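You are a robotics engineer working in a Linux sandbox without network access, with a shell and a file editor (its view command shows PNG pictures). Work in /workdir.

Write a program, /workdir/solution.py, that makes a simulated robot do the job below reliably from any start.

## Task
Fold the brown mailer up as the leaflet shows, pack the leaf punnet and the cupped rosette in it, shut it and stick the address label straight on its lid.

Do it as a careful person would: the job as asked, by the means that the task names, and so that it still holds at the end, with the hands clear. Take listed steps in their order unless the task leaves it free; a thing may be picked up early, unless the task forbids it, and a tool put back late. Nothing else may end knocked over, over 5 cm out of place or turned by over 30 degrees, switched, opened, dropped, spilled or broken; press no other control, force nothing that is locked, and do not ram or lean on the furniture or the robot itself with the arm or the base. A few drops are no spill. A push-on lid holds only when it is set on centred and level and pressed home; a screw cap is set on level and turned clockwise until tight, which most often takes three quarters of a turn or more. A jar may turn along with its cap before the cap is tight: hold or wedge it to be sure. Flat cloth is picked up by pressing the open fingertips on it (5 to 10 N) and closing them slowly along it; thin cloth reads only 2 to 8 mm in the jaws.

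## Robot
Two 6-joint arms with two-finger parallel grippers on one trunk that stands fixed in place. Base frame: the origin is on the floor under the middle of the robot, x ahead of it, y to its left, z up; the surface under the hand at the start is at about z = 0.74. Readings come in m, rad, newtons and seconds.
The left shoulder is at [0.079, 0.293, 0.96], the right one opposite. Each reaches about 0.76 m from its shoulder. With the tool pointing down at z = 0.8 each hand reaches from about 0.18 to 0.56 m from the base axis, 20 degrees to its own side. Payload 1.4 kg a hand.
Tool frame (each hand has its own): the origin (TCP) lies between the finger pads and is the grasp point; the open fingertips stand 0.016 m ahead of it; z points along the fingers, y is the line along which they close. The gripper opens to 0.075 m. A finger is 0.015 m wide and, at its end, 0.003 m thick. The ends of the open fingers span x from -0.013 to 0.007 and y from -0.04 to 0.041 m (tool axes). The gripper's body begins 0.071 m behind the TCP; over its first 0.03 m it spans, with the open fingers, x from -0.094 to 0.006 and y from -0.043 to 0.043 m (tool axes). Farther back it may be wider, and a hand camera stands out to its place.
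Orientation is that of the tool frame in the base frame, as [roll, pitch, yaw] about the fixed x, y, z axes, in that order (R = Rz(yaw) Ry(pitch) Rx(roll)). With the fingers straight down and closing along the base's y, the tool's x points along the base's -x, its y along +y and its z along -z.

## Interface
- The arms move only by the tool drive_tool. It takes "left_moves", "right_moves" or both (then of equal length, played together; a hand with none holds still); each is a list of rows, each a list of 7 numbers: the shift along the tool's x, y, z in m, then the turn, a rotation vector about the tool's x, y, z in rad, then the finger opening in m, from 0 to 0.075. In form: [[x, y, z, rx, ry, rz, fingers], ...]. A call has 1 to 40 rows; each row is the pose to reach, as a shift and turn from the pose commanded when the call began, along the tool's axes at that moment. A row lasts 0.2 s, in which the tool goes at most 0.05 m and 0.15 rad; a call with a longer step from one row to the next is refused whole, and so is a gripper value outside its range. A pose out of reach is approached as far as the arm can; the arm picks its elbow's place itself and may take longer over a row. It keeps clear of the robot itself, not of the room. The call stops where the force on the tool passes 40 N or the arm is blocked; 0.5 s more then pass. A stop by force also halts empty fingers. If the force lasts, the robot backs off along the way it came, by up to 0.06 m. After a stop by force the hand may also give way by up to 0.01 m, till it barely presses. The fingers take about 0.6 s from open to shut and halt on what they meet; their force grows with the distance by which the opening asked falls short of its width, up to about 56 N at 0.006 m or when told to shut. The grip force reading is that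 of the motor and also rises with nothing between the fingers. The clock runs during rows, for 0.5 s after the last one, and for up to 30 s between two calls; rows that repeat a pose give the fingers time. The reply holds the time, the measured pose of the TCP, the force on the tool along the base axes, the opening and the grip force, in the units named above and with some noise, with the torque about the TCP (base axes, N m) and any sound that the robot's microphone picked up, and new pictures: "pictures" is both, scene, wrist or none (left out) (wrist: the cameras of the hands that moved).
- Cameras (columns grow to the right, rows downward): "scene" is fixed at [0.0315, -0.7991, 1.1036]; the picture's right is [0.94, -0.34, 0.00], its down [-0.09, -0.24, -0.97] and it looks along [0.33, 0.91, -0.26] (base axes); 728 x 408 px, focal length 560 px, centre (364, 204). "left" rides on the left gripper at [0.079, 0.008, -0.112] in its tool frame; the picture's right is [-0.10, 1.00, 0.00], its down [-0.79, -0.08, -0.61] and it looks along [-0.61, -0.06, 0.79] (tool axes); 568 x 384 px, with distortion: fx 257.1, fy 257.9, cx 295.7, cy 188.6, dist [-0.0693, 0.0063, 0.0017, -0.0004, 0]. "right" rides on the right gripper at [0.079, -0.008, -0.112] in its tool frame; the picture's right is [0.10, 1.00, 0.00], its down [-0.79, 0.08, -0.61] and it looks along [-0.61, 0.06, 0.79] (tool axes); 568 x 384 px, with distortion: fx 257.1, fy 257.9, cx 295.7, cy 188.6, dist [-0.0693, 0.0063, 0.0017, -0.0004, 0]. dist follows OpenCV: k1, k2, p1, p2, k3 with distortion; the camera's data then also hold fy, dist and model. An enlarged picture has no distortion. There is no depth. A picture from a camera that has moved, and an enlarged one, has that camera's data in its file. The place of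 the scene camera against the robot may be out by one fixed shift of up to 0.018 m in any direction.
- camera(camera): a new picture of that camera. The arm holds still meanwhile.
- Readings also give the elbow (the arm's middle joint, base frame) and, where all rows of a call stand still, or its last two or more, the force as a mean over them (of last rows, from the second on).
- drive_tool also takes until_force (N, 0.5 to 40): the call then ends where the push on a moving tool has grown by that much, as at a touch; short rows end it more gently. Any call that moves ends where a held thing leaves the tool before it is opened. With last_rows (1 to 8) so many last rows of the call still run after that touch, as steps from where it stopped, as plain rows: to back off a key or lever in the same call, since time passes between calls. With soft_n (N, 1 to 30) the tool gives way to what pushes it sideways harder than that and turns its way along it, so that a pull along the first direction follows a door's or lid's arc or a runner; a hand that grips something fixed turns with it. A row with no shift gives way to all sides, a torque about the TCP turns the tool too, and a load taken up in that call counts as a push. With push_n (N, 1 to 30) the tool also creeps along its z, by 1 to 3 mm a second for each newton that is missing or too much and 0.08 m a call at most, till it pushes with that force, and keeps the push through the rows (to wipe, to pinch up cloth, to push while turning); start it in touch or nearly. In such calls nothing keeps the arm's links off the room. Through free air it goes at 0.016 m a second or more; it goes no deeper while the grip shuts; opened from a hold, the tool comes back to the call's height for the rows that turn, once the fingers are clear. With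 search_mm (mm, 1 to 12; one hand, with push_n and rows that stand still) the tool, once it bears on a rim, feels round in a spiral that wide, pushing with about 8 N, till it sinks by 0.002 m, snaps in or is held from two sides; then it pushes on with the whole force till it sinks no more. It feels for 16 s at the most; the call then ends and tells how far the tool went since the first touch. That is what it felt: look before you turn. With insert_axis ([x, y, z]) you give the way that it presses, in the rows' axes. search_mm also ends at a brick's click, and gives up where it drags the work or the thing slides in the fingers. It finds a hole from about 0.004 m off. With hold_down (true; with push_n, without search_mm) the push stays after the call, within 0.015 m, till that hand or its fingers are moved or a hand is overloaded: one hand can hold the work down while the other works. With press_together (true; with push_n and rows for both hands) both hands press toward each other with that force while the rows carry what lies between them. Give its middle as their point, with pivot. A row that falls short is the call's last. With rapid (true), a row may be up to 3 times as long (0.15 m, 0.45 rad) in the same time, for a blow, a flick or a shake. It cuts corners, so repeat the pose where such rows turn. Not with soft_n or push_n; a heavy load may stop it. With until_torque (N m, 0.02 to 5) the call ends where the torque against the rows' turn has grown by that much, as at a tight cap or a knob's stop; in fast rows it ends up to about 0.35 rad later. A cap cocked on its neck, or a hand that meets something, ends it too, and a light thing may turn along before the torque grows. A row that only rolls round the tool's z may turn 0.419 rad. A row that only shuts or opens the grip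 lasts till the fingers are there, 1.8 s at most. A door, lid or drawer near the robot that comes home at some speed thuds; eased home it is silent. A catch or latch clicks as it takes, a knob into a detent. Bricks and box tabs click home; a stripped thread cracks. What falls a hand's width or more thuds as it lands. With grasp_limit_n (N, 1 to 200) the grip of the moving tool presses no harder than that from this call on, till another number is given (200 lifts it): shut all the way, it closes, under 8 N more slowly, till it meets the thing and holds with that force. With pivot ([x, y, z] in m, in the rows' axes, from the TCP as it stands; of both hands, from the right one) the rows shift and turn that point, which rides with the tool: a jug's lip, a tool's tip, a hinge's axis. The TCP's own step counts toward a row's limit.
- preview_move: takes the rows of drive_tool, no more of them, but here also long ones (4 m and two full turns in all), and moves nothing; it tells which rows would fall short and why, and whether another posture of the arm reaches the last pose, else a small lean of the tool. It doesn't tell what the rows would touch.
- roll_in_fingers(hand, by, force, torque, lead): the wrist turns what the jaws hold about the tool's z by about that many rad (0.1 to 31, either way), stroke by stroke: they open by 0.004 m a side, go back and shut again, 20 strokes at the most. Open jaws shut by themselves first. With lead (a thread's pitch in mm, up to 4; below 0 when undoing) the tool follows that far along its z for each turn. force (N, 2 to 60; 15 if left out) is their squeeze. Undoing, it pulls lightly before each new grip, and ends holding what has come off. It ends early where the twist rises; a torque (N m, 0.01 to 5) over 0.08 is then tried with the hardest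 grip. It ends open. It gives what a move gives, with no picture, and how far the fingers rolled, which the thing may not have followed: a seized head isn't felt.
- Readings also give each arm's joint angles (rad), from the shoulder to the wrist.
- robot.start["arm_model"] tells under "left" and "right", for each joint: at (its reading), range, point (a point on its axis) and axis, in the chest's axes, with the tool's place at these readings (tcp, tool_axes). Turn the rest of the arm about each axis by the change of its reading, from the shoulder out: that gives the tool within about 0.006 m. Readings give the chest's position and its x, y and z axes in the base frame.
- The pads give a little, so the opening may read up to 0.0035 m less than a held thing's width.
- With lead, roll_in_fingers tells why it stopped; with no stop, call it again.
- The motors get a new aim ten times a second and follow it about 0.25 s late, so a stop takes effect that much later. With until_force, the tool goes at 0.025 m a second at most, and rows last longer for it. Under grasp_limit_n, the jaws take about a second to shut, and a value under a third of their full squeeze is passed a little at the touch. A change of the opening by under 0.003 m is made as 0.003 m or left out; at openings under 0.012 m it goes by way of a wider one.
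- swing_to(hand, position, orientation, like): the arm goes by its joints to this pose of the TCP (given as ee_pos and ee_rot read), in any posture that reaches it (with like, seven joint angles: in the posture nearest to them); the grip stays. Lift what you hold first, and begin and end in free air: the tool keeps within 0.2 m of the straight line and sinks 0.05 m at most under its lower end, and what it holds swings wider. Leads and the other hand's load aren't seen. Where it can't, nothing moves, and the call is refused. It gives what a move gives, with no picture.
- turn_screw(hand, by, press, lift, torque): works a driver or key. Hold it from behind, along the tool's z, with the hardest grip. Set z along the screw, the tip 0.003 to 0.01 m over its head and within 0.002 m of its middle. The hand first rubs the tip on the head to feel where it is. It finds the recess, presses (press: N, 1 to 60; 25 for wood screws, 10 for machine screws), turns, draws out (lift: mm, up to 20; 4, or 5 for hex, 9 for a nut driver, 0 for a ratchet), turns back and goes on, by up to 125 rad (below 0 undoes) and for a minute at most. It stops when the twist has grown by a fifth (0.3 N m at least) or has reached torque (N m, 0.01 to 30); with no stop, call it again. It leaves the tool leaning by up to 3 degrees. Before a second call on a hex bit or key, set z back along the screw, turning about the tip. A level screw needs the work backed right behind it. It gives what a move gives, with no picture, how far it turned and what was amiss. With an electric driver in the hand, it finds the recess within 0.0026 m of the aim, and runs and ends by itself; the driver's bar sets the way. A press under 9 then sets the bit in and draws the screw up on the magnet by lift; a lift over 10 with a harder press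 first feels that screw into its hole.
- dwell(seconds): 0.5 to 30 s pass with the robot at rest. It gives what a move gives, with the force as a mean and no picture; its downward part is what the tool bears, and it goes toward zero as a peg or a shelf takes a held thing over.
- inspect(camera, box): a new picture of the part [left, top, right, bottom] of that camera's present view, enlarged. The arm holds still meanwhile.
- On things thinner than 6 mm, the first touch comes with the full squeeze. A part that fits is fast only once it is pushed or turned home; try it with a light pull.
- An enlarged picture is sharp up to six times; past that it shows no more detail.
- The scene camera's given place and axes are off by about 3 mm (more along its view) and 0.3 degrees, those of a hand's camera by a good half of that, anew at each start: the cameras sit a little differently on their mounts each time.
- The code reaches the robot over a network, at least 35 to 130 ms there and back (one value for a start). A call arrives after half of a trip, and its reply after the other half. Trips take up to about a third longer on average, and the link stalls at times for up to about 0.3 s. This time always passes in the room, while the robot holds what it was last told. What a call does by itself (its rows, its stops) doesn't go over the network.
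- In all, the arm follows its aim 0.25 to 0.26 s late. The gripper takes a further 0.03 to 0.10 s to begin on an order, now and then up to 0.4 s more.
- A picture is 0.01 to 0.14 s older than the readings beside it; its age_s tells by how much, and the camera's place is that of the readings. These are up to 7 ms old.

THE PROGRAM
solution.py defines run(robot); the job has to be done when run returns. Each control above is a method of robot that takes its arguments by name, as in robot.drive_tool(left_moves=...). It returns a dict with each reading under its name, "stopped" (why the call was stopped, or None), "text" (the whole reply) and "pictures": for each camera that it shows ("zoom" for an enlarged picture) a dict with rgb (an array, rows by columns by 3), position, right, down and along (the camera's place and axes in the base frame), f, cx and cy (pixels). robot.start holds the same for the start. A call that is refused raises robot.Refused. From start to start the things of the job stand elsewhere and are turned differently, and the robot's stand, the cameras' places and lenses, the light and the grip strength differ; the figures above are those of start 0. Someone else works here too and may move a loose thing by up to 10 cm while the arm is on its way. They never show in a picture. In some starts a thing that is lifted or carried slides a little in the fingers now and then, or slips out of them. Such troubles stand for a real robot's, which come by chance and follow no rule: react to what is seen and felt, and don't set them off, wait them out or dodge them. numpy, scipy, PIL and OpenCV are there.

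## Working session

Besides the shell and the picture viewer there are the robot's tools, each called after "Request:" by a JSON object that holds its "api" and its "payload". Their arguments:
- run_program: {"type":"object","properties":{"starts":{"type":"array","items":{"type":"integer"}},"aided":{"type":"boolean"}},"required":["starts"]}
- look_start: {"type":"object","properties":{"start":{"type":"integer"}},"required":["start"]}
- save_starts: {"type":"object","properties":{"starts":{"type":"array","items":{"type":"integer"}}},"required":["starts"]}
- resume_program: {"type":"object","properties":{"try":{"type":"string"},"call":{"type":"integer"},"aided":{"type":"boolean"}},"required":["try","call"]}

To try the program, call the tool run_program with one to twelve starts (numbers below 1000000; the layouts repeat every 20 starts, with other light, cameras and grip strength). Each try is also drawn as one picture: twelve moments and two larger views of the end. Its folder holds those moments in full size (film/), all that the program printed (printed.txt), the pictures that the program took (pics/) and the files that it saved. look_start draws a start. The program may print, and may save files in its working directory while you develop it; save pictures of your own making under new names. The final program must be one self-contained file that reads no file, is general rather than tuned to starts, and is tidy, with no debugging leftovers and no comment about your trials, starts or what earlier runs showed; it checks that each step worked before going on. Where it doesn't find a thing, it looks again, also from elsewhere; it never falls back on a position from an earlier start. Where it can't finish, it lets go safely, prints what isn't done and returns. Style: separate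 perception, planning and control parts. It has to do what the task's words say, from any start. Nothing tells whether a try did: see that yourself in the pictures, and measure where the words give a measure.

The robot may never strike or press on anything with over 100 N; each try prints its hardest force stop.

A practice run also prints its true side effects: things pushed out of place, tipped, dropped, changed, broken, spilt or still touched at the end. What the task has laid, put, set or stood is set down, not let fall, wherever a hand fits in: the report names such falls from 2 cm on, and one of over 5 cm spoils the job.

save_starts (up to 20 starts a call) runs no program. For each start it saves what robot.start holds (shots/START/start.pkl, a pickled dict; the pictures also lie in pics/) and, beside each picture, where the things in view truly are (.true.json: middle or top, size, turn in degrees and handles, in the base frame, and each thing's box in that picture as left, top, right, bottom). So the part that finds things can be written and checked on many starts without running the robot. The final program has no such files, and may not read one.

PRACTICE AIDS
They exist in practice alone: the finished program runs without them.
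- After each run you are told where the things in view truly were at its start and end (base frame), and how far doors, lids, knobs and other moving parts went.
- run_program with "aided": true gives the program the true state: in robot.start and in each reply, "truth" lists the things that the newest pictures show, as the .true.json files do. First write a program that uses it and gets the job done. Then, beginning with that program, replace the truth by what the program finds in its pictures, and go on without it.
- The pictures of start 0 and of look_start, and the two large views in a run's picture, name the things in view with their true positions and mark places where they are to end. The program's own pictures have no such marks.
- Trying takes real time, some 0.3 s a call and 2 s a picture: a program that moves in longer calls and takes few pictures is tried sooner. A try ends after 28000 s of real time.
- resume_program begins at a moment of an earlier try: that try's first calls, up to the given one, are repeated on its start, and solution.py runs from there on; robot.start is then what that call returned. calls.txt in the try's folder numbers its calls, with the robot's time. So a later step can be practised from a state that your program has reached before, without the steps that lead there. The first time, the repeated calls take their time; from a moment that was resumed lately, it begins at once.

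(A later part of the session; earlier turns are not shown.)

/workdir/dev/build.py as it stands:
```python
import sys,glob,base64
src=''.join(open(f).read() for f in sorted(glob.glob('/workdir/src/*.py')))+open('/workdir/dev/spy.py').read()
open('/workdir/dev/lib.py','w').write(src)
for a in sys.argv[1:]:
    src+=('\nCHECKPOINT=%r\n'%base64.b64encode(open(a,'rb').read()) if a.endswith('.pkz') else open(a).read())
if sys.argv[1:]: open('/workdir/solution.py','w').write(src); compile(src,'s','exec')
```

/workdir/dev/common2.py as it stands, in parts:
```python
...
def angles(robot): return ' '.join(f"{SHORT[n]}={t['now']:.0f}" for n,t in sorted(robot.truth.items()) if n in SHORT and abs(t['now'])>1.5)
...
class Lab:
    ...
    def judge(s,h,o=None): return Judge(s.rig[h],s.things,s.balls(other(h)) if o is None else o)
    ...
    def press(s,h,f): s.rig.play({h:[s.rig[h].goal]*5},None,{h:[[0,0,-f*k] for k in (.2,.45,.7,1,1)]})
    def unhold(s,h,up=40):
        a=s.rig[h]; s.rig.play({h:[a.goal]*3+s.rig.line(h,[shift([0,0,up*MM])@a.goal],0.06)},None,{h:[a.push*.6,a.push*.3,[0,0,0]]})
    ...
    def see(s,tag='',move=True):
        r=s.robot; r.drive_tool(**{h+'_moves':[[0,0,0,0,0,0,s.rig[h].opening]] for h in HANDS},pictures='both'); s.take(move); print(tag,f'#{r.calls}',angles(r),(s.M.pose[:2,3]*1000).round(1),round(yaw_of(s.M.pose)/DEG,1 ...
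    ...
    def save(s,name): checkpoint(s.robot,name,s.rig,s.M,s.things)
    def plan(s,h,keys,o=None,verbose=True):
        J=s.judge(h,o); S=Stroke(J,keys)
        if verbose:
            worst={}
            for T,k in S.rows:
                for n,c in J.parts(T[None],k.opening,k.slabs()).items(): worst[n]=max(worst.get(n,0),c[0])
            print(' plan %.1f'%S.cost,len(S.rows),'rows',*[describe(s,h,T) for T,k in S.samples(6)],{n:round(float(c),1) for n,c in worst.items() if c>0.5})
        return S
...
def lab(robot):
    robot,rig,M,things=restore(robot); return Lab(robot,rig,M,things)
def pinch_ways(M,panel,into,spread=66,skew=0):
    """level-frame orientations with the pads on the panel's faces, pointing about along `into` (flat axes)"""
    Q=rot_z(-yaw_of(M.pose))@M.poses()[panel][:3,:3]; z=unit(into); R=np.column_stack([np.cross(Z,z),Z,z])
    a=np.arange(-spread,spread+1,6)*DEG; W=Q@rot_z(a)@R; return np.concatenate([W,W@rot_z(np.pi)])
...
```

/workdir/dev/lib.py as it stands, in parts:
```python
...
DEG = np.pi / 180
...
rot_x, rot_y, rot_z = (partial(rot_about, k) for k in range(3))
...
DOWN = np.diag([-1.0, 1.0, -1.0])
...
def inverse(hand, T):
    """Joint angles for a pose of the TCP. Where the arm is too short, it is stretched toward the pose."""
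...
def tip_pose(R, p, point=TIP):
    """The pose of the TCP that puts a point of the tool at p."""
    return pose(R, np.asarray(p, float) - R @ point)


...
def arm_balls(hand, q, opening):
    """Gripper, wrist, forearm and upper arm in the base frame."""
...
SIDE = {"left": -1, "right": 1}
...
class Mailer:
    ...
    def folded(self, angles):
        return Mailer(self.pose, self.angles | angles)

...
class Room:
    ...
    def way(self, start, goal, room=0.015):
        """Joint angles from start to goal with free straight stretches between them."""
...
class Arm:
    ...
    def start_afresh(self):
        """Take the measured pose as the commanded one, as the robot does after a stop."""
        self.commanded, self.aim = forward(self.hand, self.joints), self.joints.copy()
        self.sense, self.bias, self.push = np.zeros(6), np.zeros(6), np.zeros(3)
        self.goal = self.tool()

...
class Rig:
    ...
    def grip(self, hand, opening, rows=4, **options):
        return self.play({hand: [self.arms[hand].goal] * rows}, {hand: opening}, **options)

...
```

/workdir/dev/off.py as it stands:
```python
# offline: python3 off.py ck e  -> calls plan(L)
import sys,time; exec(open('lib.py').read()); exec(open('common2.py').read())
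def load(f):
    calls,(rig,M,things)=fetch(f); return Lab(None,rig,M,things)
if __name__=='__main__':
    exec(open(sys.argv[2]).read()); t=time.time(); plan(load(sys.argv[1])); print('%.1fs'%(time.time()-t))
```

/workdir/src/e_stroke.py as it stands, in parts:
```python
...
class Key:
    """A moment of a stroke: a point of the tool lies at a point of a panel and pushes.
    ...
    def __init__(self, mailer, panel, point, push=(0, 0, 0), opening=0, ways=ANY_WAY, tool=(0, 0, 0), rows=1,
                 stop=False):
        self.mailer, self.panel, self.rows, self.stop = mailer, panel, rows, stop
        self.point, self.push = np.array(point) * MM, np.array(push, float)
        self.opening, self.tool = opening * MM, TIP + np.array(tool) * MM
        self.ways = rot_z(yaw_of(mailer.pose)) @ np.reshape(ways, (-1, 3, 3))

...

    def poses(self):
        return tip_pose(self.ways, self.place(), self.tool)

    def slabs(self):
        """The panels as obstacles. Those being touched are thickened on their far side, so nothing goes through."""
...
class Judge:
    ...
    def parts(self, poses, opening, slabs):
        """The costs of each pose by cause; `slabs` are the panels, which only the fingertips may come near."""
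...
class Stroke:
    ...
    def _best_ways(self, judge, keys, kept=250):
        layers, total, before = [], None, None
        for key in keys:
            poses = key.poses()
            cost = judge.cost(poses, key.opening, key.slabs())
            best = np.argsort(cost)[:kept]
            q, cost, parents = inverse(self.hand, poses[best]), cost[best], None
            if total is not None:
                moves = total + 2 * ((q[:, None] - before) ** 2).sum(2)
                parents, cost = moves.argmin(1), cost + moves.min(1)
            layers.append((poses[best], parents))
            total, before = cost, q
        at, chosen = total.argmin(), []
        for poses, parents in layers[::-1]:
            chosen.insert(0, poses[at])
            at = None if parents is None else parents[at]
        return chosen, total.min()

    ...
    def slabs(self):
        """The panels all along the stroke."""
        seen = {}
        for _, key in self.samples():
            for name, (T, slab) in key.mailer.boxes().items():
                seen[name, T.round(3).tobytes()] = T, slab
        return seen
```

```bash
cd /workdir; cat dev/common.py; cat dev/e10.py dev/e12.py dev/e14.py dev/e19.py dev/e20.py dev/e21.py
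```

```text
def mask_hands(p,arms):
    p.free[:4]=p.free[-4:]=0; p.free[:,:4]=p.free[:,-4:]=0
SHORT={'front wall':'F','back wall':'B','lid':'L','tuck flap':'T'}
for _s in('left','right'):
    for _n,_k in(('outer wall','o'),('wall top','t'),('inner wall','i'),('front ear','fe'),('back ear','be'),('lid wing','w')): SHORT[_s+' '+_n]=_s[0]+_k
def status(robot,rig,tag,cam='scene',box=None):
    p=rig.look(cam,box); T=robot.truth; m=T.get('brown mailer')
    print(tag,f'#{robot.calls}',' '.join(f"{SHORT[n]}={t['now']:.0f}" for n,t in sorted(T.items()) if n in SHORT and abs(t['now'])>0.4),m and (m['centre'],m['yaw'],m['tilt']))
    return p
def lean(yaw,toward=0.0,by=0.0):
    """blank-frame orientation: flare points along heading(yaw); body leans toward heading(toward)"""
    return from_rotvec(np.cross(Z,heading(toward*DEG))*by*DEG)@rot_z(yaw*DEG)@DOWN
def boxaround(robot,B,half=130,p=(0,0.03,0.04)):
    x,y=Picture(robot.start['pictures']['scene']).project(apply(B,p)) if 'scene' in robot.start['pictures'] else (0,0)
    return [x-half,y-half*0.56,x+half,y+half*0.56]
def angles(robot):
    T=robot.truth; return ' '.join(f"{SHORT[n]}={t['now']:.1f}" for n,t in sorted(T.items()) if n in SHORT and abs(t['now'])>0.25)
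def where(robot):
    m=robot.truth.get('brown mailer'); return m and (m['centre'],m['yaw'],m['tilt'])
def st(robot,tag='',pictures='both'):
    robot.drive_tool(left_moves=[[0,0,0,0,0,0,RIG['left'].opening]],right_moves=[[0,0,0,0,0,0,RIG['right'].opening]],pictures=pictures)
    print(tag,f'#{robot.calls}',angles(robot),where(robot))
LONG={'front wall':'front','back wall':'back','lid':'lid','tuck flap':'tuck'}
for _s in('left','right'):
    for _n,_k in(('outer wall','outer'),('wall top','top'),('inner wall','inner'),('front ear','front ear'),('back ear','back ear'),('lid wing','wing')): LONG[_s+' '+_n]=_s+' '+_k
TABLE=(shift([0.5,0,0.64]),cuboid(2,2,0.2))
def top_of(b): return apply(b[0],np.c_[b[1].corners,np.zeros(len(b[1].corners))])[:,2].max()
class Lab:
    """experiments in the box frame (mm), with truth for the box state"""
    def __init__(s,robot,rig,M,things): s.robot,s.rig,s.M,s.things=robot,rig,M,{n:(T,b if isinstance(b,Slab) else cuboid(*(2*np.array(b)))) for n,(T,b) in things.items()}
    def P(s,R,p,pt=TIP): return s.M.pose@tip_pose(R,np.array(p,float)*MM,pt)
    def F(s,f): return np.array(f,float)@s.M.pose[:3,:3].T
    def loc(s,h,pt=TIP): return (apply(inv(s.M.pose)@s.rig[h].tool(),pt)*1000).round(1)
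    def force(s,h): return (s.rig[h].force@s.M.pose[:3,:3]).round(1)
    def room(s,h,g=None):
        o=s.rig['left' if h=='right' else 'right']
        return Room(h,{'table':TABLE,'plinth':PLINTH}|s.things|s.M.boxes(),arm_balls(o.hand,inverse(o.hand,o.tool()),o.width),s.rig[h].width if g is None else g)
    def go(s,h,T,g=None):
        a=s.rig[h]; g=a.opening if g is None else g; q=inverse(h,T); assert a.margin(T)>0,('margin',a.margin(T),q)
        way=s.room(h,max(g,a.width)).way(inverse(h,a.goal),q)
        s.rig.play({h:s.rig.eased(h,s.rig.swing(h,[forward(h,q) for q in way]))},{h:g},{h:[0,0,0]})
    def path(s,h,Ts,speed=0.04,g=None,f=None,ease=True,**o):
        rows=s.rig.line(h,Ts,speed); rows=s.rig.eased(h,rows) if ease else rows
        return s.rig.play({h:rows},None if g is None else {h:g},None if f is None else {h:s.F(f)},**o)
    def hold(s,h,R,p,g,f=16):
        s.go(h,s.P(R,[p[0],p[1],35]),g); s.path(h,[s.P(R,[p[0],p[1],2])])
        s.rig.play({h:[s.rig[h].goal]*5},None,{h:[[0,0,-f*k] for k in (.2,.45,.7,1,1)]})
    def unhold(s,h,up=40):
        a=s.rig[h]; s.rig.play({h:[a.goal]*3+s.rig.line(h,[shift([0,0,up*MM])@a.goal],0.06)},None,{h:[a.push*.6,a.push*.3,[0,0,0]]})
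    def see(s,tag='',pictures='both',move=True):
        r=s.robot; r.drive_tool(**{h+'_moves':[[0,0,0,0,0,0,s.rig[h].opening]] for h in HANDS},pictures=pictures); s.take(move); print(tag,f'#{r.calls}',angles(r),(s.M.pose[:2,3]*1000).round(1),round(np.arctan2(s.M.pose[1,0],s.M.pose[0,0])/DEG,1),(where(r) or [0,0,'?'])[2])
    def take(s,move=True):
        T=s.robot.truth
        for n,t in T.items():
            if n in LONG: s.M.angles[LONG[n]]=t['now']*DEG
        if move and 'brown mailer' in T and T['brown mailer']['tilt']<2:
            m=T['brown mailer']; yaw=m['yaw']*DEG; yaw+=np.pi*(np.sin(yaw)>0); new=pose(rot_z(yaw),[*m['centre'][:2],0.7415])
            Q=Mailer(np.eye(4),s.M.angles).poses(); A=[np.zeros(3)]; Bs=[m['centre']]
            for n,t in T.items():
                if n in LONG and PANELS[LONG[n]].parent=='base' or n in LONG and all(abs(s.M.angles[x])<0.02 for x in lineage_of(LONG[n])):
                    k=LONG[n]; p=PANELS[k].crease+[0,(-0.081 if 'front' in k else 0.081) if 'ear' in k else 0.159 if 'wing' in k else 0,0]
                    A.append(apply(Q[k],p)); Bs.append(t['pivot'])
            A=np.array(A); Bs=np.array(Bs)
            r=least_squares(lambda x:np.r_[(A@rot_z(x[2]).T+[x[0],x[1],0]-Bs)[:,:2].ravel(),0.06*(x[2]-yaw)],[*m['centre'][:2],yaw]).x
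            s.M.pose=pose(rot_z(r[2]),[r[0],r[1],0.7415])
    def save(s,name): checkpoint(s.robot,name,s.rig,s.M,s.things)
def lab(robot):
    robot,rig,M,things=restore(robot); return Lab(robot,rig,M,things)
def FT(g,sign): return TIP+[0,sign*(g/2+0.0012),0]
def about(p,axis,a):
    R=from_rotvec(unit(axis)*a*DEG); p=np.array(p,float)*MM; return pose(R,p-R@p)
def check(L,h,Ts,g,tag=''):
    room=L.room(h,g); names=room.blocks.names+['other']; qs=[inverse(h,T) for T in Ts]
    if any(q is None for q in qs): print(tag,'UNREACHABLE'); return
    G=np.array([room.gaps(q) for q in qs]).min(0)
    print(tag,'margin %.2f'%min(L.rig[h].margin(T) for T in Ts),{n:int(x*1000) for n,x in zip(names,G) if x<0.015 and n not in PANELS and n!='table'})

PICS='wrist'
class Stroke:
    """stations: (T, push, mailer) in base frame"""
    def __init__(s,h,g,pt): s.h,s.g,s.pt,s.rows=h,g,pt,[]
    def add(s,T,f,M,cut=False,g=None): s.rows.append((T,np.array(f,float),M,cut,s.g if g is None else g))
    def sample(s,n=8): return [s.rows[int(k)] for k in np.linspace(0,len(s.rows)-1,n)]
    def balls(s): return np.vstack([arm_balls(s.h,inverse(s.h,r[0]),r[4]) for r in s.sample()])
def report(L,S,skip=()):
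    out={}; m=9
    for T,f,M,_,g in S.sample(14):
        q=inverse(S.h,T); m=min(m,L.rig[S.h].margin(T))
        if q is None: continue
        b=arm_balls(S.h,q,g); B=Blocks({'plinth':PLINTH}|L.things|M.boxes())
        for n,x in zip(B.names,B.gaps(b)): out[n]=min(out.get(n,1),x)
        far=np.linalg.norm(b[:,:3]-apply(T,S.pt),axis=1)>0.05; out['table']=min(out.get('table',1),(b[far,2]-b[far,3]).min()-0.74)
    print(' stroke margin %.2f'%m,{n:int(x*1000) for n,x in out.items() if x<0.01 and n not in skip})
def find_hold(L,h,strokes,spots,on,verbose=True):
    W=np.vstack([S.balls() for S in strokes]); boxes={'plinth':PLINTH}|L.things; B0=L.M.poses()
    for j,S in enumerate(strokes):
        for k,r in enumerate(S.sample(9)):
            Q=r[2].poses()
            for n,b in r[2].boxes().items():
                if top_of(b)>0.75: boxes[f'{n}{j}.{k}']=b
    Bl=Blocks(boxes); best=[]
    for u,v in spots:
        for yaw in range(-90,270,30):
            for toward,by,g in [(yaw,0,0.065),(yaw,15,0.065),(yaw,30,0.065),(yaw+180,20,0.065),(yaw+180,40,0.065),(yaw+180,55,0.065),(yaw,0,0),(yaw,25,0),(yaw+180,25,0),(yaw+180,50,0)]+[(yaw+d,b,0) for d in (90,-90,135,-135) for b in (25,45)]:
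                R=lean(yaw,toward,by); T=L.P(R,[u,v,2]); m=L.rig[h].margin(T)
                if m<0.25 or inverse(h,T)[2]<FOREARM_BEND+1.1: continue
                tips=np.array([u,v,0])+np.outer([1,-1],R[:,1]*g*500)
                if not all(on[0]<=t[0]<=on[1] and on[2]<=t[1]<=on[3] for t in tips): continue
                b=arm_balls(h,inverse(h,T),g); far=np.linalg.norm(b[:,:3]-apply(T,TIP),axis=1)>0.06
                g1=Bl.gaps(b).min(); g3=(b[far,2]-b[far,3]).min()-0.74
                if min(g1,g3)<0: continue
                g2=gap_between(b,W)
                best.append((min(g1*2,g2,g3*2,0.04)-by*0.0001+g*0.2,(u,v),yaw,toward,by,g,int(g1*1000),int(g2*1000),round(m,2)))
    best.sort(key=lambda b:-b[0]); b=best[0]
    if verbose: print(' hold',b[1:])
    return lean(*b[2:5]),b[1],b[5]
def run_stroke(L,S,up=25,start=True):
    rig=L.rig; h=S.h; T0=S.rows[0][0]
    if start: L.go(h,T0@shift([0,0,-up*MM]),S.rows[0][4]); L.path(h,[T0],0.03)
    rows=[]
    for k,r in enumerate(S.rows):
        rows.append(r)
        if r[3] or k==len(S.rows)-1:
            rig.play({h:[x[0] for x in rows]},{h:[x[4] for x in rows]},{h:[x[1] for x in rows]},**({'pictures':PICS} if r[3]==2 else {})); rows=[]
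            print('  ',L.loc(h,S.pt),(apply(inv(L.M.pose)@r[0],S.pt)*1000).round(0),L.force(h),*((angles(L.robot),where(L.robot)) if r[3]==2 else ()))
def back_off(L,h,d=40,way=None):
    a=L.rig[h]; T=a.goal; E=T@shift([0,0,-d*MM]) if way is None else shift(L.F(way)*MM)@T
    L.rig.play({h:[T]*2+L.rig.line(h,[E],0.04)},None,{h:[a.push*.5,a.push*0]})
def edge_lift(L,h,R,p,inward,hinge,axis,top,name,follow=0.0,C=5,Q=2.0,g=0.075,gap=6,cuts=()):
    inward=np.array(inward,float); p=np.array([p[0],p[1],-1.5]); sign=-np.sign(R[:,1]@inward); pt=FT(g,sign)
    S=Stroke(h,g,pt); P=lambda q:L.P(R,q,pt); M=L.M
    S.add(P(p-gap*inward+[0,0,4]),[0,0,0],M)
    for k,f in enumerate((1,2,2.5,2.5)): S.add(P(p-gap*inward),[0,0,-f],M,k==3)
    for j,k in enumerate(np.minimum(np.arange(1,9)/6,1)): S.add(P(p-gap*inward*(1-k)),L.F(C*k*inward-Z*(2.5-k)),M,j==7)
    r=np.linalg.norm(np.cross(unit(axis),p-hinge)); a=0; cuts=[*cuts,top]
    while a<top:
        a=min(top,a+min(1.5+a*r/57*0.25,6)/r*57.3); A=about(hinge,axis,a); q=apply(A,p*MM); t=unit(np.cross(axis,q-np.array(hinge)*MM)); cut=a>=cuts[0]
        if cut: cuts.pop(0)
        S.add(L.P(from_rotvec(unit(axis)*a*DEG*follow)@R,q/MM,pt),L.F(C*A[:3,:3]@inward+t*Q*min(1,a/10)),M.folded({name:a*DEG}),2*cut)
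    return S
BASE_SPOTS=[(u,v) for u in (-45,-20,0,20,45) for v in (-25,0,25)]; ON_BASE=(-70,70,-40,40)
def mix(A,B,t): return A@from_rotvec(np.clip(t,0,1)*to_rotvec(A.T@B))
def drive(L,h,R0,R1,p,inward,hinge,axis,top,name,C=3.5,Q=1.0,g=0.0,gap=7,cuts=(),deep=22,swap=(40,70)):
    """edge drive that slips behind the panel"""
    inward=unit(inward); p=np.array([p[0],p[1],-1.5]); hinge=np.array(hinge,float); pt=TIP
    if g: pt=FT(g,-np.sign(R0[:,1]@inward))
    S=Stroke(h,g,pt); P=lambda q:L.P(R0,q,pt); M=L.M
    S.add(P(p-gap*inward+[0,0,4]),[0,0,0],M)
    for k,f in enumerate((.7,1.4,2,2)): S.add(P(p-gap*inward),[0,0,-f],M,k==3)
    for j,k in enumerate(np.minimum(np.arange(1,9)/6,1)): S.add(P(p-gap*inward*(1-k)),L.F(C*k*inward-Z*(2-k)),M,j==7)
    radial=np.cross(np.cross(unit(axis),p-hinge),unit(axis)); r=np.linalg.norm(radial); a=0; cuts=[*cuts,top]
    while a<top:
        a=min(top,a+min(1.5+a*r/57*0.25,8)/r*57.3); A=about(hinge,axis,a); k=np.clip((a-swap[0])/(swap[1]-swap[0]),0,1)
        q=apply(A,(p-radial/r*deep*k)*MM); t=unit(np.cross(axis,q-hinge*MM)); cut=a>=cuts[0]
        if cut: cuts.pop(0)
        S.add(L.P(mix(R0,R1,(a-10)/(swap[1]-10)),q/MM,pt),L.F(C*(1-k)*A[:3,:3]@inward+t*Q*min(1,a/10)),M.folded({name:a*DEG}),2*cut)
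    return S
DRAG_SPOTS=[(s*u,v) for s in (1,-1) for u,v in ((50,0),(115,0),(180,0),(40,160),(50,-80))]
def flat_pose(x,y,yaw): return pose(rot_z(yaw*DEG),[x,y,.7415])
def find_drag(L,goal):
    B=L.M.pose; way=[blend(B,goal,t,np.zeros(3)) for t in (0,.5,1)]; Bl=[Blocks({'plinth':PLINTH}|L.things|raised(Mailer(W,L.M.angles))) for W in way]; opts={}
    for h in HANDS:
        s=1 if h=='right' else -1; opts[h]=[]
        for u,v in DRAG_SPOTS:
            if u*s<0 or (v>50 and L.M.angles['back']>0.1) or (v<-50 and L.M.angles['front']>0.1): continue
            best=None
            for yaw in (30,70,110,150,190,230):
                for toward,by in ((0,0),(-45,25),(-90,20),(0,20)):
                    R=B[:3,:3]@lean(90+s*(yaw-90),90+s*(toward-90),by); Ts=[tip_pose(R,apply(W,np.array([u,v,2])*MM)) for W in way]
                    m=min(L.rig[h].margin(T) for T in Ts)
                    if m<0.25 or min(inverse(h,T)[2] for T in Ts)<FOREARM_BEND+1.15: continue
                    b=[arm_balls(h,inverse(h,T),0) for T in Ts]; g=min(x.gaps(y).min() for x,y in zip(Bl,b))
                    opts[h].append((min(g,0.03)+0.01*min(m,.5)-by*1e-4,(u,v),R,b))
        opts[h]=sorted(opts[h],key=lambda o:-o[0])
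        opts[h]=[o for k,o in enumerate(opts[h]) if sum(p[1]==o[1] for p in opts[h][:k])<3]
    best=max(((min(a[0],b[0],min(gap_between(x,y) for x,y in zip(a[3],b[3]))-0.01)+0.03*min(np.hypot(*np.subtract(a[1],b[1]))/230,1),a,b) for a in opts['left'] for b in opts['right']),key=lambda x:x[0])
    print(' drag',round(best[0],3),best[1][1],best[2][1]); return dict(zip(HANDS,(best[1][1:3],best[2][1:3])))
def drag(L,goal,f=13):
    rig=L.rig; B=L.M.pose; G=find_drag(L,goal); P=lambda h,W,w:tip_pose(G[h][1],apply(W,np.array([*G[h][0],w])*MM))
    for h in HANDS: L.go(h,P(h,B,30),0.0)
    rig.play({h:rig.eased(h,rig.line(h,[P(h,B,3)],0.04)) for h in HANDS})
    rig.play({h:[P(h,B,1.5)]*3 for h in HANDS},None,{h:[[0,0,-f*k] for k in (.4,.8,1)] for h in HANDS})
    d={h:apply(P(h,goal,0),TIP)-apply(P(h,B,0),TIP) for h in HANDS}; n=int(max(np.linalg.norm(x) for x in d.values())/0.008)+3
    rig.play({h:[P(h,blend(B,goal,min(1,k/n),np.zeros(3)),1.5) for k in range(1,n+3)] for h in HANDS},None,{h:-f*Z+0.42*f*unit(d[h]) for h in HANDS})
    print(' lag',[(rig[h].lag()*1000).round(1) for h in HANDS],[rig[h].force for h in HANDS])
    now={h:tip_pose(G[h][1],[*rig[h].tip()[:2],0.743]) for h in HANDS}
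    rig.play({h:[now[h]]*3+[shift([0,0,z])@now[h] for z in (.004,.012,.03,.05,.06)] for h in HANDS},None,{h:[[0,0,-f],[0,0,-f/2],[0,0,0]] for h in HANDS})
def padR(trace,out,lam,tau):
    """flare along heading trace; pad plane leans by lam toward heading(out side); twist tau toward camera side (+) """
    o=heading((trace+90)*DEG); o*=np.sign(o@heading(out*DEG)); R=from_rotvec(np.cross(Z,o)*lam*DEG)@rot_z(trace*DEG)@DOWN
    return R@rot_y(-tau*DEG)
def scoop(L,h,keys,p,inward,hinge,axis,name,gap=8,corner=-1):
    """keys: (angle,trace,lam,tau,C,Q,deep,g,n rows,cut)"""
    out=inward+180; inward=heading(inward*DEG); p=np.array([p[0],p[1],-1.2]); hinge=np.array(hinge,float); k0=np.array(keys[0][:8],float)
    R0=padR(k0[1],out,k0[2],k0[3]); PT=lambda g:TIP+[corner*0.0052,-np.sign(R0[:,1]@inward)*g/2*MM,0]; pt=PT(k0[7])
    S=Stroke(h,k0[7]*MM,pt); P=lambda q:L.P(R0,q,pt); M=L.M
    S.add(P(p-gap*inward+[0,0,4]),[0,0,0],M)
    for k,f in enumerate((.7,1.4,2,2)): S.add(P(p-gap*inward),[0,0,-f],M,k==3)
    for j,k in enumerate(np.minimum(np.arange(1,9)/6,1)): S.add(P(p-gap*inward*(1-k)),L.F(k0[4]*k*inward-Z*(2-k)),M,j==7)
    radial=np.cross(np.cross(unit(axis),p-hinge),unit(axis))
    for key in keys[1:]:
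        k1=np.array(key[:8],float)
        for j in range(1,key[8]+1):
            a,tr,lam,tau,C,Q,deep,g=k0+(k1-k0)*j/key[8]; A=about(hinge,axis,a); q=apply(A,(p+inward*deep)*MM); t=unit(np.cross(axis,q-hinge*MM))
            S.add(L.P(padR(tr,out,lam,tau),q/MM,PT(g)),L.F(C*A[:3,:3]@inward+t*Q),M.folded({name:a*DEG}),key[9]*(j==key[8]),g*MM)
        k0=k1
    return S
def sweepk(L,h,name,keys,g=0.0,pt=TIP):
    """keys: (angle,R,(u,v,w) on the flat panel,Q,n,cut)"""
    S=Stroke(h,g,pt)
    for k0,k1 in zip(keys[:1]+keys[:-1],keys):
        for j in range(1,k1[4]+1):
            t=j/k1[4]; a,p,Q=[(1-t)*np.array(k0[i],float)+t*np.array(k1[i],float) for i in (0,2,3)]
            M=L.M.folded({name:a*DEG}); T=M.poses()[name]; S.add(tip_pose(L.M.pose[:3,:3]@mix(k0[1],k1[1],t),apply(T,p*MM),pt),T[:3,2]*Q,M,k1[5]*(j==k1[4]))
    return S
def raised(M): return {n:b for n,b in M.boxes().items() if top_of(b)>0.75}
def sweep(L,h,R,name,p,A,g=0.0,Q=1.0,cuts=(),back=None,step=10,pt=TIP,R1=None,hold=2,also={}):
    """tip follows the point p (flat coords, w<0 behind) of panel `name` through the angles A"""
    S=Stroke(h,g,pt); cuts=list(cuts); P=PANELS[name]; r=abs((np.array(p)*MM-P.crease)@P.outward); n=int((A[1]-A[0])*DEG*r/(step*MM))+1
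    def add(a,Q,cut,k):
        M=L.M.folded({name:a*DEG}|also); T=M.poses()[name]; S.add(tip_pose(L.M.pose[:3,:3]@(R if R1 is None else mix(R,R1,k)),apply(T,np.array(p)*MM),pt),T[:3,2]*Q,M,cut)
    for k in np.linspace(0,1,n+1):
        a=A[0]+k*(A[1]-A[0]); cut=bool(cuts) and a>=cuts[0]
        if cut: cuts.pop(0)
        add(a,Q*min(1,k*4),2*cut,k)
    for j in range(hold): add(A[1],Q,2*(j==hold-1),1)
    if back is not None:
        for a in np.linspace(A[1],back,int(n*(A[1]-back)/(A[1]-A[0])/1.5)+2)[1:]: add(a,0,0,(a-A[0])/(A[1]-A[0]))
    return S
def enter(L,S,way,speed=0.04):
    T=S.rows[0][0]; L.go(S.h,shift(L.F(way)*MM)@T,S.rows[0][4]); L.path(S.h,[T],speed,ease=False); run_stroke(L,S,start=False)
def park(L,h):
    s=1 if h=='right' else -1; L.go(h,tip_pose(rot_z(s*0.3)@DOWN,[0.28,-s*0.33,0.93]))

def lineage_of(n):
    n=PANELS[n].parent; return [] if n is None else [n]+lineage_of(n)

def follow(L,h,name,keys,M=None):
    """keys: (angle,R,(u,v,w) on the flat panel,tool point mm rel. TIP (x,side,back),(C,Q),g mm,n,cut); R in level box frame"""
    S=Stroke(h,keys[0][5]*MM,TIP); M0=M or L.M; P=PANELS[name]
    for k0,k1 in zip(keys[:1]+keys[:-1],keys):
        for j in range(1,k1[6]+1):
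            t=j/k1[6]; a,p,c,F,g=[(1-t)*np.array(k0[i],float)+t*np.array(k1[i],float) for i in (0,2,3,4,5)]
            M=M0.folded({name:a*DEG}); T=M.poses()[name]; pt=TIP+np.array([c[0],c[1]*g/2,-c[2]])*MM
            S.add(tip_pose(L.M.pose[:3,:3]@mix(k0[1],k1[1],t),apply(T,p*MM),pt),T[:3,:3]@(Z*F[1]-P.outward*F[0]),M,k1[7]*(j==k1[6]),g*MM)
    return S
def bend(S): return round(min(inverse(S.h,r[0])[2] if inverse(S.h,r[0]) is not None else 0 for r in S.rows)-FOREARM_BEND,2)
def vhold(L,h,u0,al,b=14,sig=30,g=0.075):
    s=1 if h=='left' else -1; al*=DEG; d=-b*np.cos(al)+np.sqrt((g*1000+2.5)**2-(b*np.sin(al))**2); psi=np.arctan2(d*np.sin(al),b+d*np.cos(al))
    R=rot_x(-psi)@rot_y(-s*sig*DEG)@rot_z(0 if s>0 else np.pi)@DOWN; pt=TIP+[0.004,np.sign(R[1,1])*(g/2+0.0012),0]
    return L.P(R,[u0,49+b,1.5],pt),Mailer(L.M.pose@about((0,49,0),-X,al/DEG),L.M.angles|{'back':al})

def family(name): return [n for n in PANELS if n==name or name in lineage_of(n)]
def touch(S,name,sink=0.002,verbose=True,only=None):
    """pull each row back along the panel normal till the hand only just touches the moving panels"""
    out=[]; log=[]
    for T,f,M,cut,g in S.rows:
        Q=M.poses(); B=Blocks({n:(Q[n],PANELS[n].slab) for n in only or family(name)}); n=Q[name][:3,2]; b=moved_balls(T,hand_balls(S.h,g))
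        for d in np.arange(0,0.12,0.001):
            D=B.distances(b-np.r_[n*d,0])
            if D.min()>-sink: break
        i,j=np.unravel_index(D.argmin(),D.shape); c=apply(inv(Q[B.names[i]]),b[j,:3]-n*d)*1000
        log.append(f"{M.angles[name]/DEG:.0f}:{B.names[i][-4:]}({c[0]:.0f},{c[1]:.0f})-{d*1000:.0f}"); out.append((shift(-n*d)@T,f,M,cut,g))
    if verbose: print(' '.join(log[::max(1,len(log)//12)]))
    S.rows=out; return S
def plan(L):
    S=scoop(L,'right',[(0,182,10,0,6,0,0),(8,182,10,0,6,1,0,7,2),(8,180,12,30,6,1,0,8,2),(8,148,22,30,5,1,0,8,2),(16,148,22,30,3.5,1.5,0,4,2),(30,148,22,30,3,1.5,3,6,2),(50,160,20,30,2,1,10,7,2),(75,170,20,30,0,1,25,8,2),(100,180,10,25,0,1,25,8,2)],(92,194.5),252,(0,49,0),X,'back')
    report(L,S); print([round(L.rig['right'].margin(r[0]),2) for r in S.rows if r[3]]); return S
def run(robot):
    L=lab(robot); S=plan(L); run_stroke(L,S); L.save('b100')
PICS='both'
def front(L,M):
    R=padR(180,270,12,20); R2=padR(180,270,5,25); sd=-np.sign(R[1,1]); E=(45,-112.9,-1.5)
    S=follow(L,'right','front',[(0,R,(45,-124,-8),(0,sd,22),(0,0),50,1,0),(0,R,E,(0,sd,22),(3,1),50,5,0),(0,R,E,(0,sd,22),(3,2),50,2,2),(30,R,E,(0,sd,22),(2.5,3.5),50,6,2),(70,R,E,(0,sd,22),(0,3.5),36,6,0),(100,R2,E,(0,sd,18),(0,3.5),24,5,0),(100,R2,E,(0,sd,18),(0,3.5),24,1,2),(70,R,E,(0,sd,22),(0,1),36,5,0),(30,R,E,(0,sd,22),(0,0),50,6,0)],M)
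    return S
def plan(L):
    for al in (28,):
      for sig in (35,42):
        T,M=vhold(L,'left',-45,al,sig=sig); S=front(L,M); report(L,S); q=inverse('left',T); b=arm_balls('left',q,.075)
        print(al,sig,bend(S),L.rig['left'].margin(T),q[2]-FOREARM_BEND,gap_between(b,S.balls()),{n:int(x*1000) for n,x in zip(PANELS,Blocks(M.boxes()).gaps(b)) if x<0.01},Blocks(L.things).gaps(b))
def run(robot):
    L=lab(robot); robot,rig=L.robot,L.rig; h='right'
    if rig['left'].push[2]<-1: L.unhold('left')
    park(L,'right'); L.see('start')
    T,M=vhold(L,'left',-45,28,sig=42); L.go('left',shift([0,0,.045])@T,.075); L.path('left',[T],0.025)
    rig.play({'left':[T]*5},None,{'left':[[0,0,-24*k] for k in (.2,.45,.7,1,1)]}); flat=L.M; L.see('rocked',move=False); print(where(robot),rig['left'].lag()*1000)
    S=front(L,M); L.M=M; L.go(h,shift([0,0,.035])@S.rows[0][0],.05); L.M=flat; L.path(h,[S.rows[0][0]]); run_stroke(L,S,start=False); back_off(L,h,way=(10,-10,55)); L.unhold('left',60); L.see('released'); L.save('f1')
def backfold(M):
    K=lambda a,p,Q,**o:Key(M.folded({'back':a*DEG}),'back',p,(0,0,Q),**o)
    a0=M.angles['back']/DEG
    up=[(a0,(106,166,-20),1),(50,(106,166,-18),1),(70,(104,166,-14),1.5),(90,(85,160,-5),1.5),(112,(70,135,-4),2),(132,(55,102,-3),3),(150,(55,98,-3),5)]
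    return [K(a0,(150,166,-22),0)]+[K(*k) for k in up]+[K(168,(55,98,-3),9),K(168,(55,98,-3),9,rows=2,stop=True)]+[K(a,p,Q/2) for a,p,Q in up[:2:-1]]+[K(82,(95,160,-25),0),K(82,(150,160,-30),0)]
def plan(L): L.plan('right',backfold(L.M))
def run(robot):
    L=lab(robot); L.run(L.plan('right',backfold(L.M))); L.see('released'); L.save('b2')
def take_front(M,h):
    s=sgn(h); a=M.angles['front']; v=-49-(64*np.cos(a)+33/np.tan(a))/2; p=np.array((s*48,v,33))
    W=pinch_ways(M.folded({'front':np.pi/2}),'front',(0,1,0),48); W=W[(W[:,0,2]*s<-0.6)]
    N=Mailer(M.pose@shift([0,(v+49)*MM,0]),M.angles|{'front':np.pi/2}); q=(s*48,-49,33)
    return [Key(M,'base',p+[s*20,0,50],opening=56,ways=W),Key(M,'base',p,opening=56,ways=W,rows=8),Key(N,'base',q,opening=0,ways=W,rows=8,stop=True),Key(N,'base',q,push=(0,0,-20),opening=0,ways=W,rows=4,stop=True)]
def earfold(M,side,wall,top=172):
    n=f'{side} {wall} ear'; s=SIDE[side]; t=1 if wall=='back' else -1; hh=12 if wall=='back' else 28; r=36 if wall=='back' else 30
    K=lambda a,r,w,Q=0,hh=hh,**o:Key(M.folded({n:a*DEG}),n,(s*(80+r),t*(49+hh),w),(0,0,Q),**o)
    a0=M.angles[n]/DEG
    return [K(a0,50,-22,hh=hh+25),K(a0,r,-8)]+[K(a,r,-2,1.2) for a in np.linspace(a0+15,top,7)]+[K(top,r,-2,1.5,rows=2,stop=True),K(135,r,-3),K(100,r,-5),K(90,r+2,-16),K(90,40,-30,hh=hh+45)]
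def sidefold(M,side):
    s=SIDE[side]
    def K(o,t,i,r=47,v=0,w=-3,Q=0,d=0,**k):
        return Key(M.folded({side+' outer':o*DEG,side+' top':t*DEG,side+' inner':i*DEG}),side+' inner',(s*(153.1+r),v,w),(s*d,0,Q),**k)
    start=[K(12,0,0,r=80,v=-28,w=-24),K(12,0,0,v=-28,w=-20,stop=True)]
    rest=[K(35,0,0,v=-20,w=-10,Q=1.5),K(60,0,0,v=-10,w=-4,r=44,Q=1.5),K(91,0,0,r=42,Q=2),K(91,30,0,r=42,Q=3.5),K(91,55,10,r=44,Q=3,d=1),K(91,70,25,r=46,Q=3,d=1,stop=True),
      K(91,72,55,r=48,Q=2,d=1,stop=True),K(90,75,85,r=48,Q=2,d=.5,stop=True),K(90,85,95,r=50,Q=3,d=1,rows=3,stop=True),K(90,85,95,r=50,Q=7,d=3,rows=3,stop=True),K(90,85,95,r=50,Q=11,d=6,rows=3,stop=True)]
    return start,rest,[K(90,85,95,r=45,w=-15),K(90,85,95,r=-20,w=-15)]
def plan(L):
    S=L.plan('left',take_front(L.M,'left')); T=S.rows[-1][0]; o=arm_balls('left',inverse('left',T),.003); L.M.angles['front']=np.pi/2
    L.plan('right',earfold(L.M,'right','back'),o); L.M.angles['right back ear']=1.57; L.plan('right',earfold(L.M,'right','front'),o); L.M.angles['right front ear']=1.57
    L.plan('right',sum(sidefold(L.M,'right'),[]),o)
def part(S,a,b):
    S=copy.copy(S); S.rows=S.rows[a:b]; return S
def run(robot):
    L=lab(robot); L.see('start')
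    L.run(L.plan('left',take_front(L.M,'left'))); T0=L.rig['left'].goal; L.unhold('left',15); L.path('left',[T0]); L.press('left',20); L.see('pinched'); L.M.angles['front']=np.pi/2; L.save('pinched')
    for w in ('back','front'):
        L.run(L.plan('right',earfold(L.M,'right',w))); L.M.angles[f'right {w} ear']=1.5; L.see('ear'); L.save(w)
    S=L.plan('right',sum(sidefold(L.M,'right'),[])); n=[j+1 for j,(T,k) in enumerate(S.rows) if k.stop]
    L.unhold('left',30); L.M.angles['right outer']=12*DEG
    L.run(part(S,0,n[0])); L.path('left',[T0]); L.press('left',20); L.see('down'); L.save('under')
    L.run(part(S,n[0],n[-1]),False); L.save('pushed'); print(describe(L,'right',L.rig['right'].tool())); L.run(part(S,n[-1],None),False); L.see('end'); L.save('side')
def run(robot):
    L=lab(robot); L.see('start'); R=lean(100,180,22)
    for p,f in (((62,5,18),(2,0,1)),((66,5,20),(3,0,2)),((72,5,22),(4,0,3)),((74,5,20),(7,0,2)),((74,5,14),(7,0,-2)),((74,5,12),(7,0,-6))):
        L.path('right',[L.P(R,p)],f=f,pictures='both'); print(L.loc('right'),L.force('right'),angles(L.robot),where(L.robot))
    L.save('pushed'); L.path('right',[L.P(R,(60,5,20)),L.P(R,(50,5,80))],f=(0,0,0)); L.see('end'); L.save('side')
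def straddle_ways(s):
    a=np.arange(-48,49,6)*DEG; b=np.arange(-12,13,6)*DEG
    return (rot_x(a)[:,None]@rot_y(b)@rot_z(np.pi/2)@DOWN).reshape(-1,3,3)
def sidefold(M,side):
    s=SIDE[side]
    def K(o,t,i,r=47,v=0,w=-3,Q=0,d=0,g=0,**k):
        if g: k|=dict(ways=straddle_ways(s),tool=(0,s*g/2,0))
        return Key(M.folded({side+' outer':o*DEG,side+' top':t*DEG,side+' inner':i*DEG}),side+' inner',(s*(153.1+r),v,w),(s*d,0,Q),opening=g,**k)
    start=[K(12,0,0,r=80,v=-28,w=-24),K(12,0,0,v=-28,w=-20,stop=True)]
    rest=[K(35,0,0,v=-20,w=-10,Q=1.5),K(60,0,0,v=-10,w=-4,r=42,Q=1.5),K(91,0,0,r=38,Q=2),K(91,20,0,r=38,Q=3,g=1),K(91,30,0,r=39,Q=3,g=66,rows=12,stop=True),K(91,55,10,r=42,Q=3,d=1,g=66),K(91,70,25,r=45,Q=3,d=1,g=66,stop=True),
      K(91,72,55,r=48,Q=2,d=1,g=60,stop=True),K(90,75,80,r=49,Q=2,d=.5,g=36,rows=5,stop=True),K(90,85,88,r=50,Q=0,w=-1.5,g=16,rows=5,stop=True)]
    return start,rest
def part(S,a,b):
    S=copy.copy(S); S.rows=S.rows[a:b]; return S
def plan(L): return L.plan('right',sum(sidefold(L.M,'right'),[]))
def run(robot):
    L=lab(robot); S=plan(L); n=[j+1 for j,(T,k) in enumerate(S.rows) if k.stop]
    L.run(part(S,n[0],None),False); L.save('pushed')
    for g in (10,6,0):
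        L.rig.grip('right',g*MM); L.see('g%d'%g); print(L.loc('right'),L.force('right'),L.rig['right'].width,L.rig.reply['right_grip_force'])
    L.rig.grip('right',0.03); L.see('open'); L.unhold('right',70); L.see('up'); L.save('open')
def run(robot):
    L=lab(robot); R=lean(90,0,10)
    L.path('right',[L.P(R,(80,0,95))],g=0); L.path('right',[L.P(R,(80,0,66))],g=0); L.see('on')
    for f in (6,14,25):
        L.press('right',f); L.see('p%d'%f); print(L.loc('right'),L.force('right'))
    L.unhold('right'); L.see('pressed'); L.save('pressed')
    B=L.rig['left']; L.press('left',0); L.rig.grip('left',0.05); L.see('let go'); L.unhold('left',70); L.see('free'); L.save('free')
```

```bash
cd /workdir; ls runs/048_start1 runs/048_start1/film | head -40; ls start0/pics
```

```text
runs/048_start1:
calls.txt
ck_free.pkz
ck_pressed.pkz
film
film.png
log.txt
pics
printed.txt
solution.py

runs/048_start1/film:
00_399s.png
01_420s.png
02_436s.png
03_441s.png
04_444s.png
05_446s.png
06_446s.png
07_449s.png
08_452s.png
09_456s.png
10_460s.png
11_460s.png
000_left.json
000_left.png
000_right.json
000_right.png
000_scene.json
000_scene.png
```

View /workdir/start0/pics/000_scene.png

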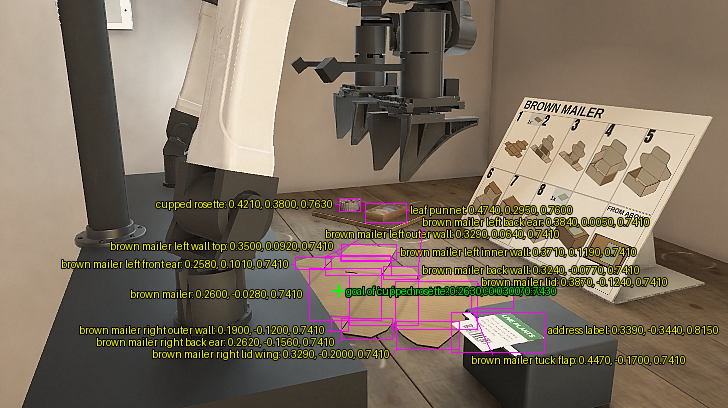

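View /workdir/runs/048_start1/film.png

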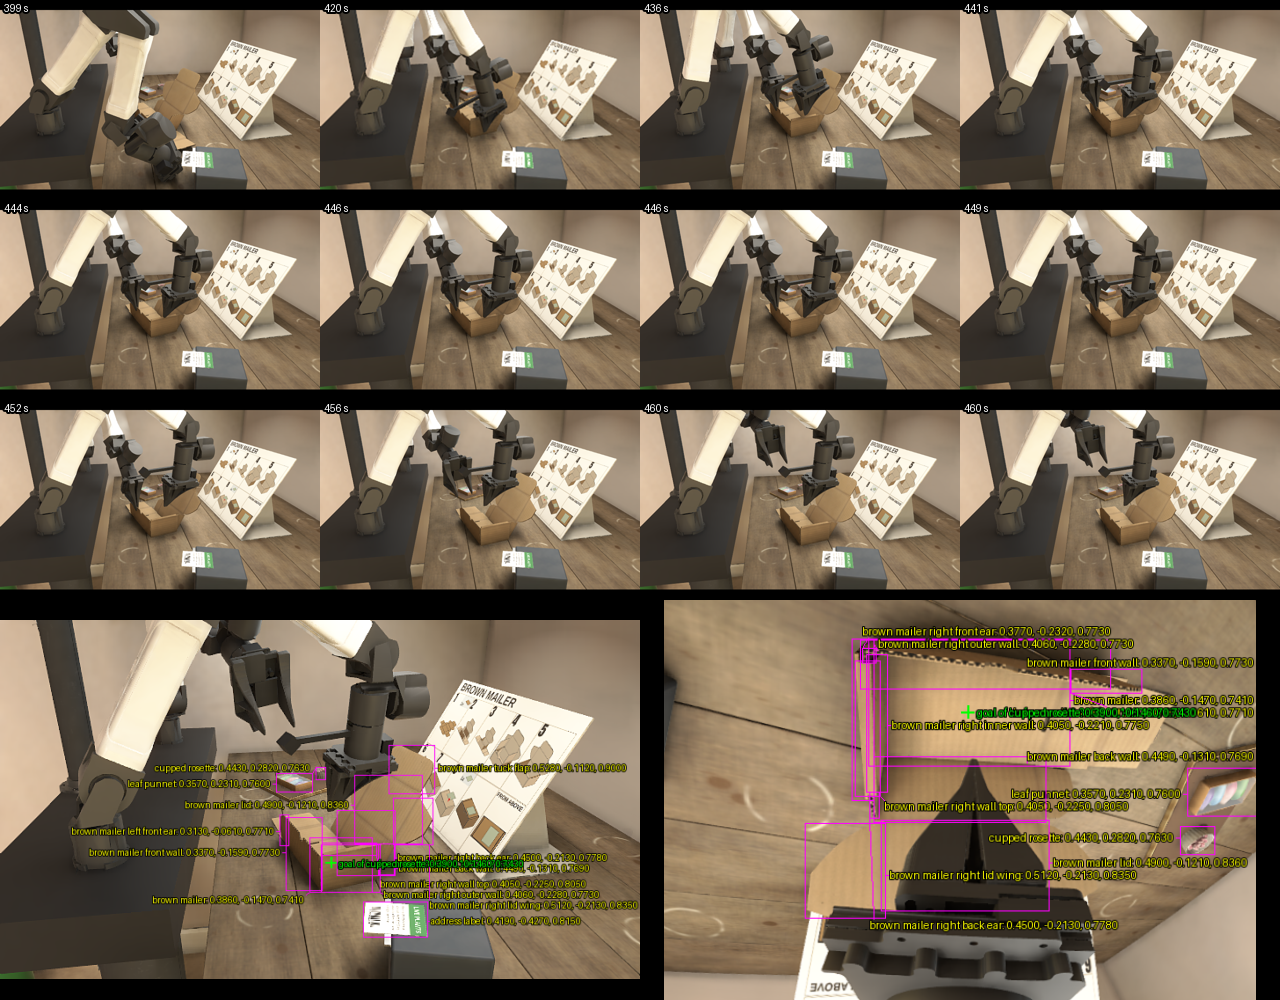

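```bash
cd /workdir
python3 - <<'E'
import re
p='/workdir/src/e_stroke.py'; s=open(p).read()
s=s.replace("""                 stop=False):
        self.mailer, self.panel, self.rows, self.stop = mailer, panel, rows, stop""","""                 stop=False, rigid=False):
        self.mailer, self.panel, self.rows, self.stop, self.rigid = mailer, panel, rows, stop, rigid""")
s=s.replace("""            best = np.argsort(cost)[:kept]
            q, cost, parents = inverse(self.hand, poses[best]), cost[best], None
            if total is not None:
                moves = total + 2 * ((q[:, None] - before) ** 2).sum(2)
""","""            best = best if key.rigid else np.argsort(cost)[:kept]
            q, cost, parents = inverse(self.hand, poses[best]), cost[best], None
            if total is not None:
                moves = total + 2 * ((q[:, None] - before) ** 2).sum(2) + 1e4 * key.rigid * (1 - np.eye(len(q), len(before)))
""").replace("layers, total, before = [], None, None","layers, total, before, best = [], None, None, None")
open(p,'w').write(s)
E
cat > dev/e24.py <<'E'
def straddle(M,side,v=0,w=24,lo=24):
    s=SIDE[side]; W=(rot_x(np.arange(lo,49,4)*DEG)@rot_z(np.pi/2)@DOWN); N=M.folded({'back':np.pi/2})
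    return [Key(N,'base',(s*80,v-40,w+60),opening=34,ways=W),Key(N,'base',(s*80,v,w),opening=34,ways=W,rigid=True,rows=8),Key(N,'base',(s*80,v,w),opening=12,ways=W,rigid=True,rows=3)]
def raise_back(M,side,top=94,f=10):
    s=SIDE[side]; n=side+' back ear'; a0=M.angles['back']/DEG
    def K(a,p,g,f=0,**o):
        N=M.folded({'back':a*DEG}); R=N.poses()[n][:3,:3]
        return Key(N,n,p,-f*R[2],opening=g,ways=pinch_ways(N,n,(-s*0.6,-1,0),42),**o)
    p=np.array((s*103,49+24,0))
    return [K(a0,p+[s*45,35,0],30),K(a0,p,30,rigid=True,rows=8),K(a0,p,0,rigid=True,rows=5,stop=True),K(a0,p,0,f,rigid=True,rows=2),K(75,p,0,f,rigid=True,rows=5,stop=True),K(top,p,0,f,rigid=True,rows=6),K(top,p,0,f,rigid=True,rows=2,stop=True)]
def plan(L):
    S=L.plan('right',straddle(L.M,'right')); o=arm_balls('right',inverse('right',S.rows[-1][0]),.01)
    L.plan('left',raise_back(L.M,'left'),o)
def run(robot):
    L=lab(robot); L.rig['left'].start_afresh(); L.see('start'); L.press('left',15)
    L.run(L.plan('right',straddle(L.M,'right'))); L.rig.grip('right',0,rows=6,grasp_limit_n=8); L.see('light'); print(L.rig['right'].width,L.rig.reply['right_grip_force'])
    L.press('left',0); L.rig.grip('left',0.03); L.unhold('left',60); L.see('let go'); L.save('letgo')
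    L.run(L.plan('left',raise_back(L.M,'left'))); L.see('raised'); L.save('raised')
    L.rig.grip('right',0,rows=4,grasp_limit_n=200); L.see('hard'); L.rig.grip('right',0.03); L.see('open'); L.save('open')
E
cd dev; python3 build.py; python3 off.py ../runs/047_start1/ck_open.pkz e24.py; cd ..; python3 dev/build.py runs/047_start1/ck_open.pkz dev/common2.py dev/e24.py
```

```text
 plan 4.1 13 rows (90,270,36) (90,270,36) (90,270,36) (90,270,36) (90,270,36) (90,270,36) {'right outer': 1.6, 'right top': 0.6, 'right inner': 1.1}
 plan 368.8 29 rows (3,142,48) (3,142,48) (3,142,48) (2,144,46) (356,162,38) (352,178,36) {'lid': 4.1, 'left back ear': 1.3, 'left wing': 55.9, 'board': 1.3}
0.1s
```

```bash
cd /workdir; python3 - <<'E'
p='/workdir/src/e_stroke.py'; s=open(p).read()
s=s.replace("cost = judge.cost(poses, key.opening, key.slabs())","cost = judge.cost(poses, key.span(), key.slabs())")
s=s.replace("""    def poses(self):
        return tip_pose(self.ways""","""    def span(self):
        \"\"\"The opening with which the hand is rated: what is held between the jaws is not in their way.\"\"\"
        return max(self.opening, 0.022 * self.rigid)

    def poses(self):
        return tip_pose(self.ways""")
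open(p,'w').write(s)
p='/workdir/dev/common2.py'; s=open(p).read()
s=s.replace("J.parts(T[None],k.opening,k.slabs())","J.parts(T[None],k.span(),k.slabs())")
open(p,'w').write(s)
p='/workdir/dev/e24.py'; s=open(p).read()
s=s.replace("(-s*0.6,-1,0),42)","(-s*1.0,-1,0),30)").replace("p=np.array((s*103,49+24,0))","p=np.array((s*103,49+40,0))").replace("p+[s*45,35,0]","p+[s*50,25,0]")
open(p,'w').write(s)
E
cd dev; python3 build.py; python3 off.py ../runs/047_start1/ck_open.pkz e24.py; cd ..; python3 dev/build.py runs/047_start1/ck_open.pkz dev/common2.py dev/e24.py
```

```text
 plan 0.8 13 rows (90,270,36) (90,270,36) (90,270,36) (90,270,36) (90,270,36) (90,270,36) {}
 plan 57.1 29 rows (6,149,54) (6,149,54) (6,149,54) (4,151,53) (357,165,46) (351,177,44) {'left wing': 7.1, 'board': 3.9}
0.1s
```

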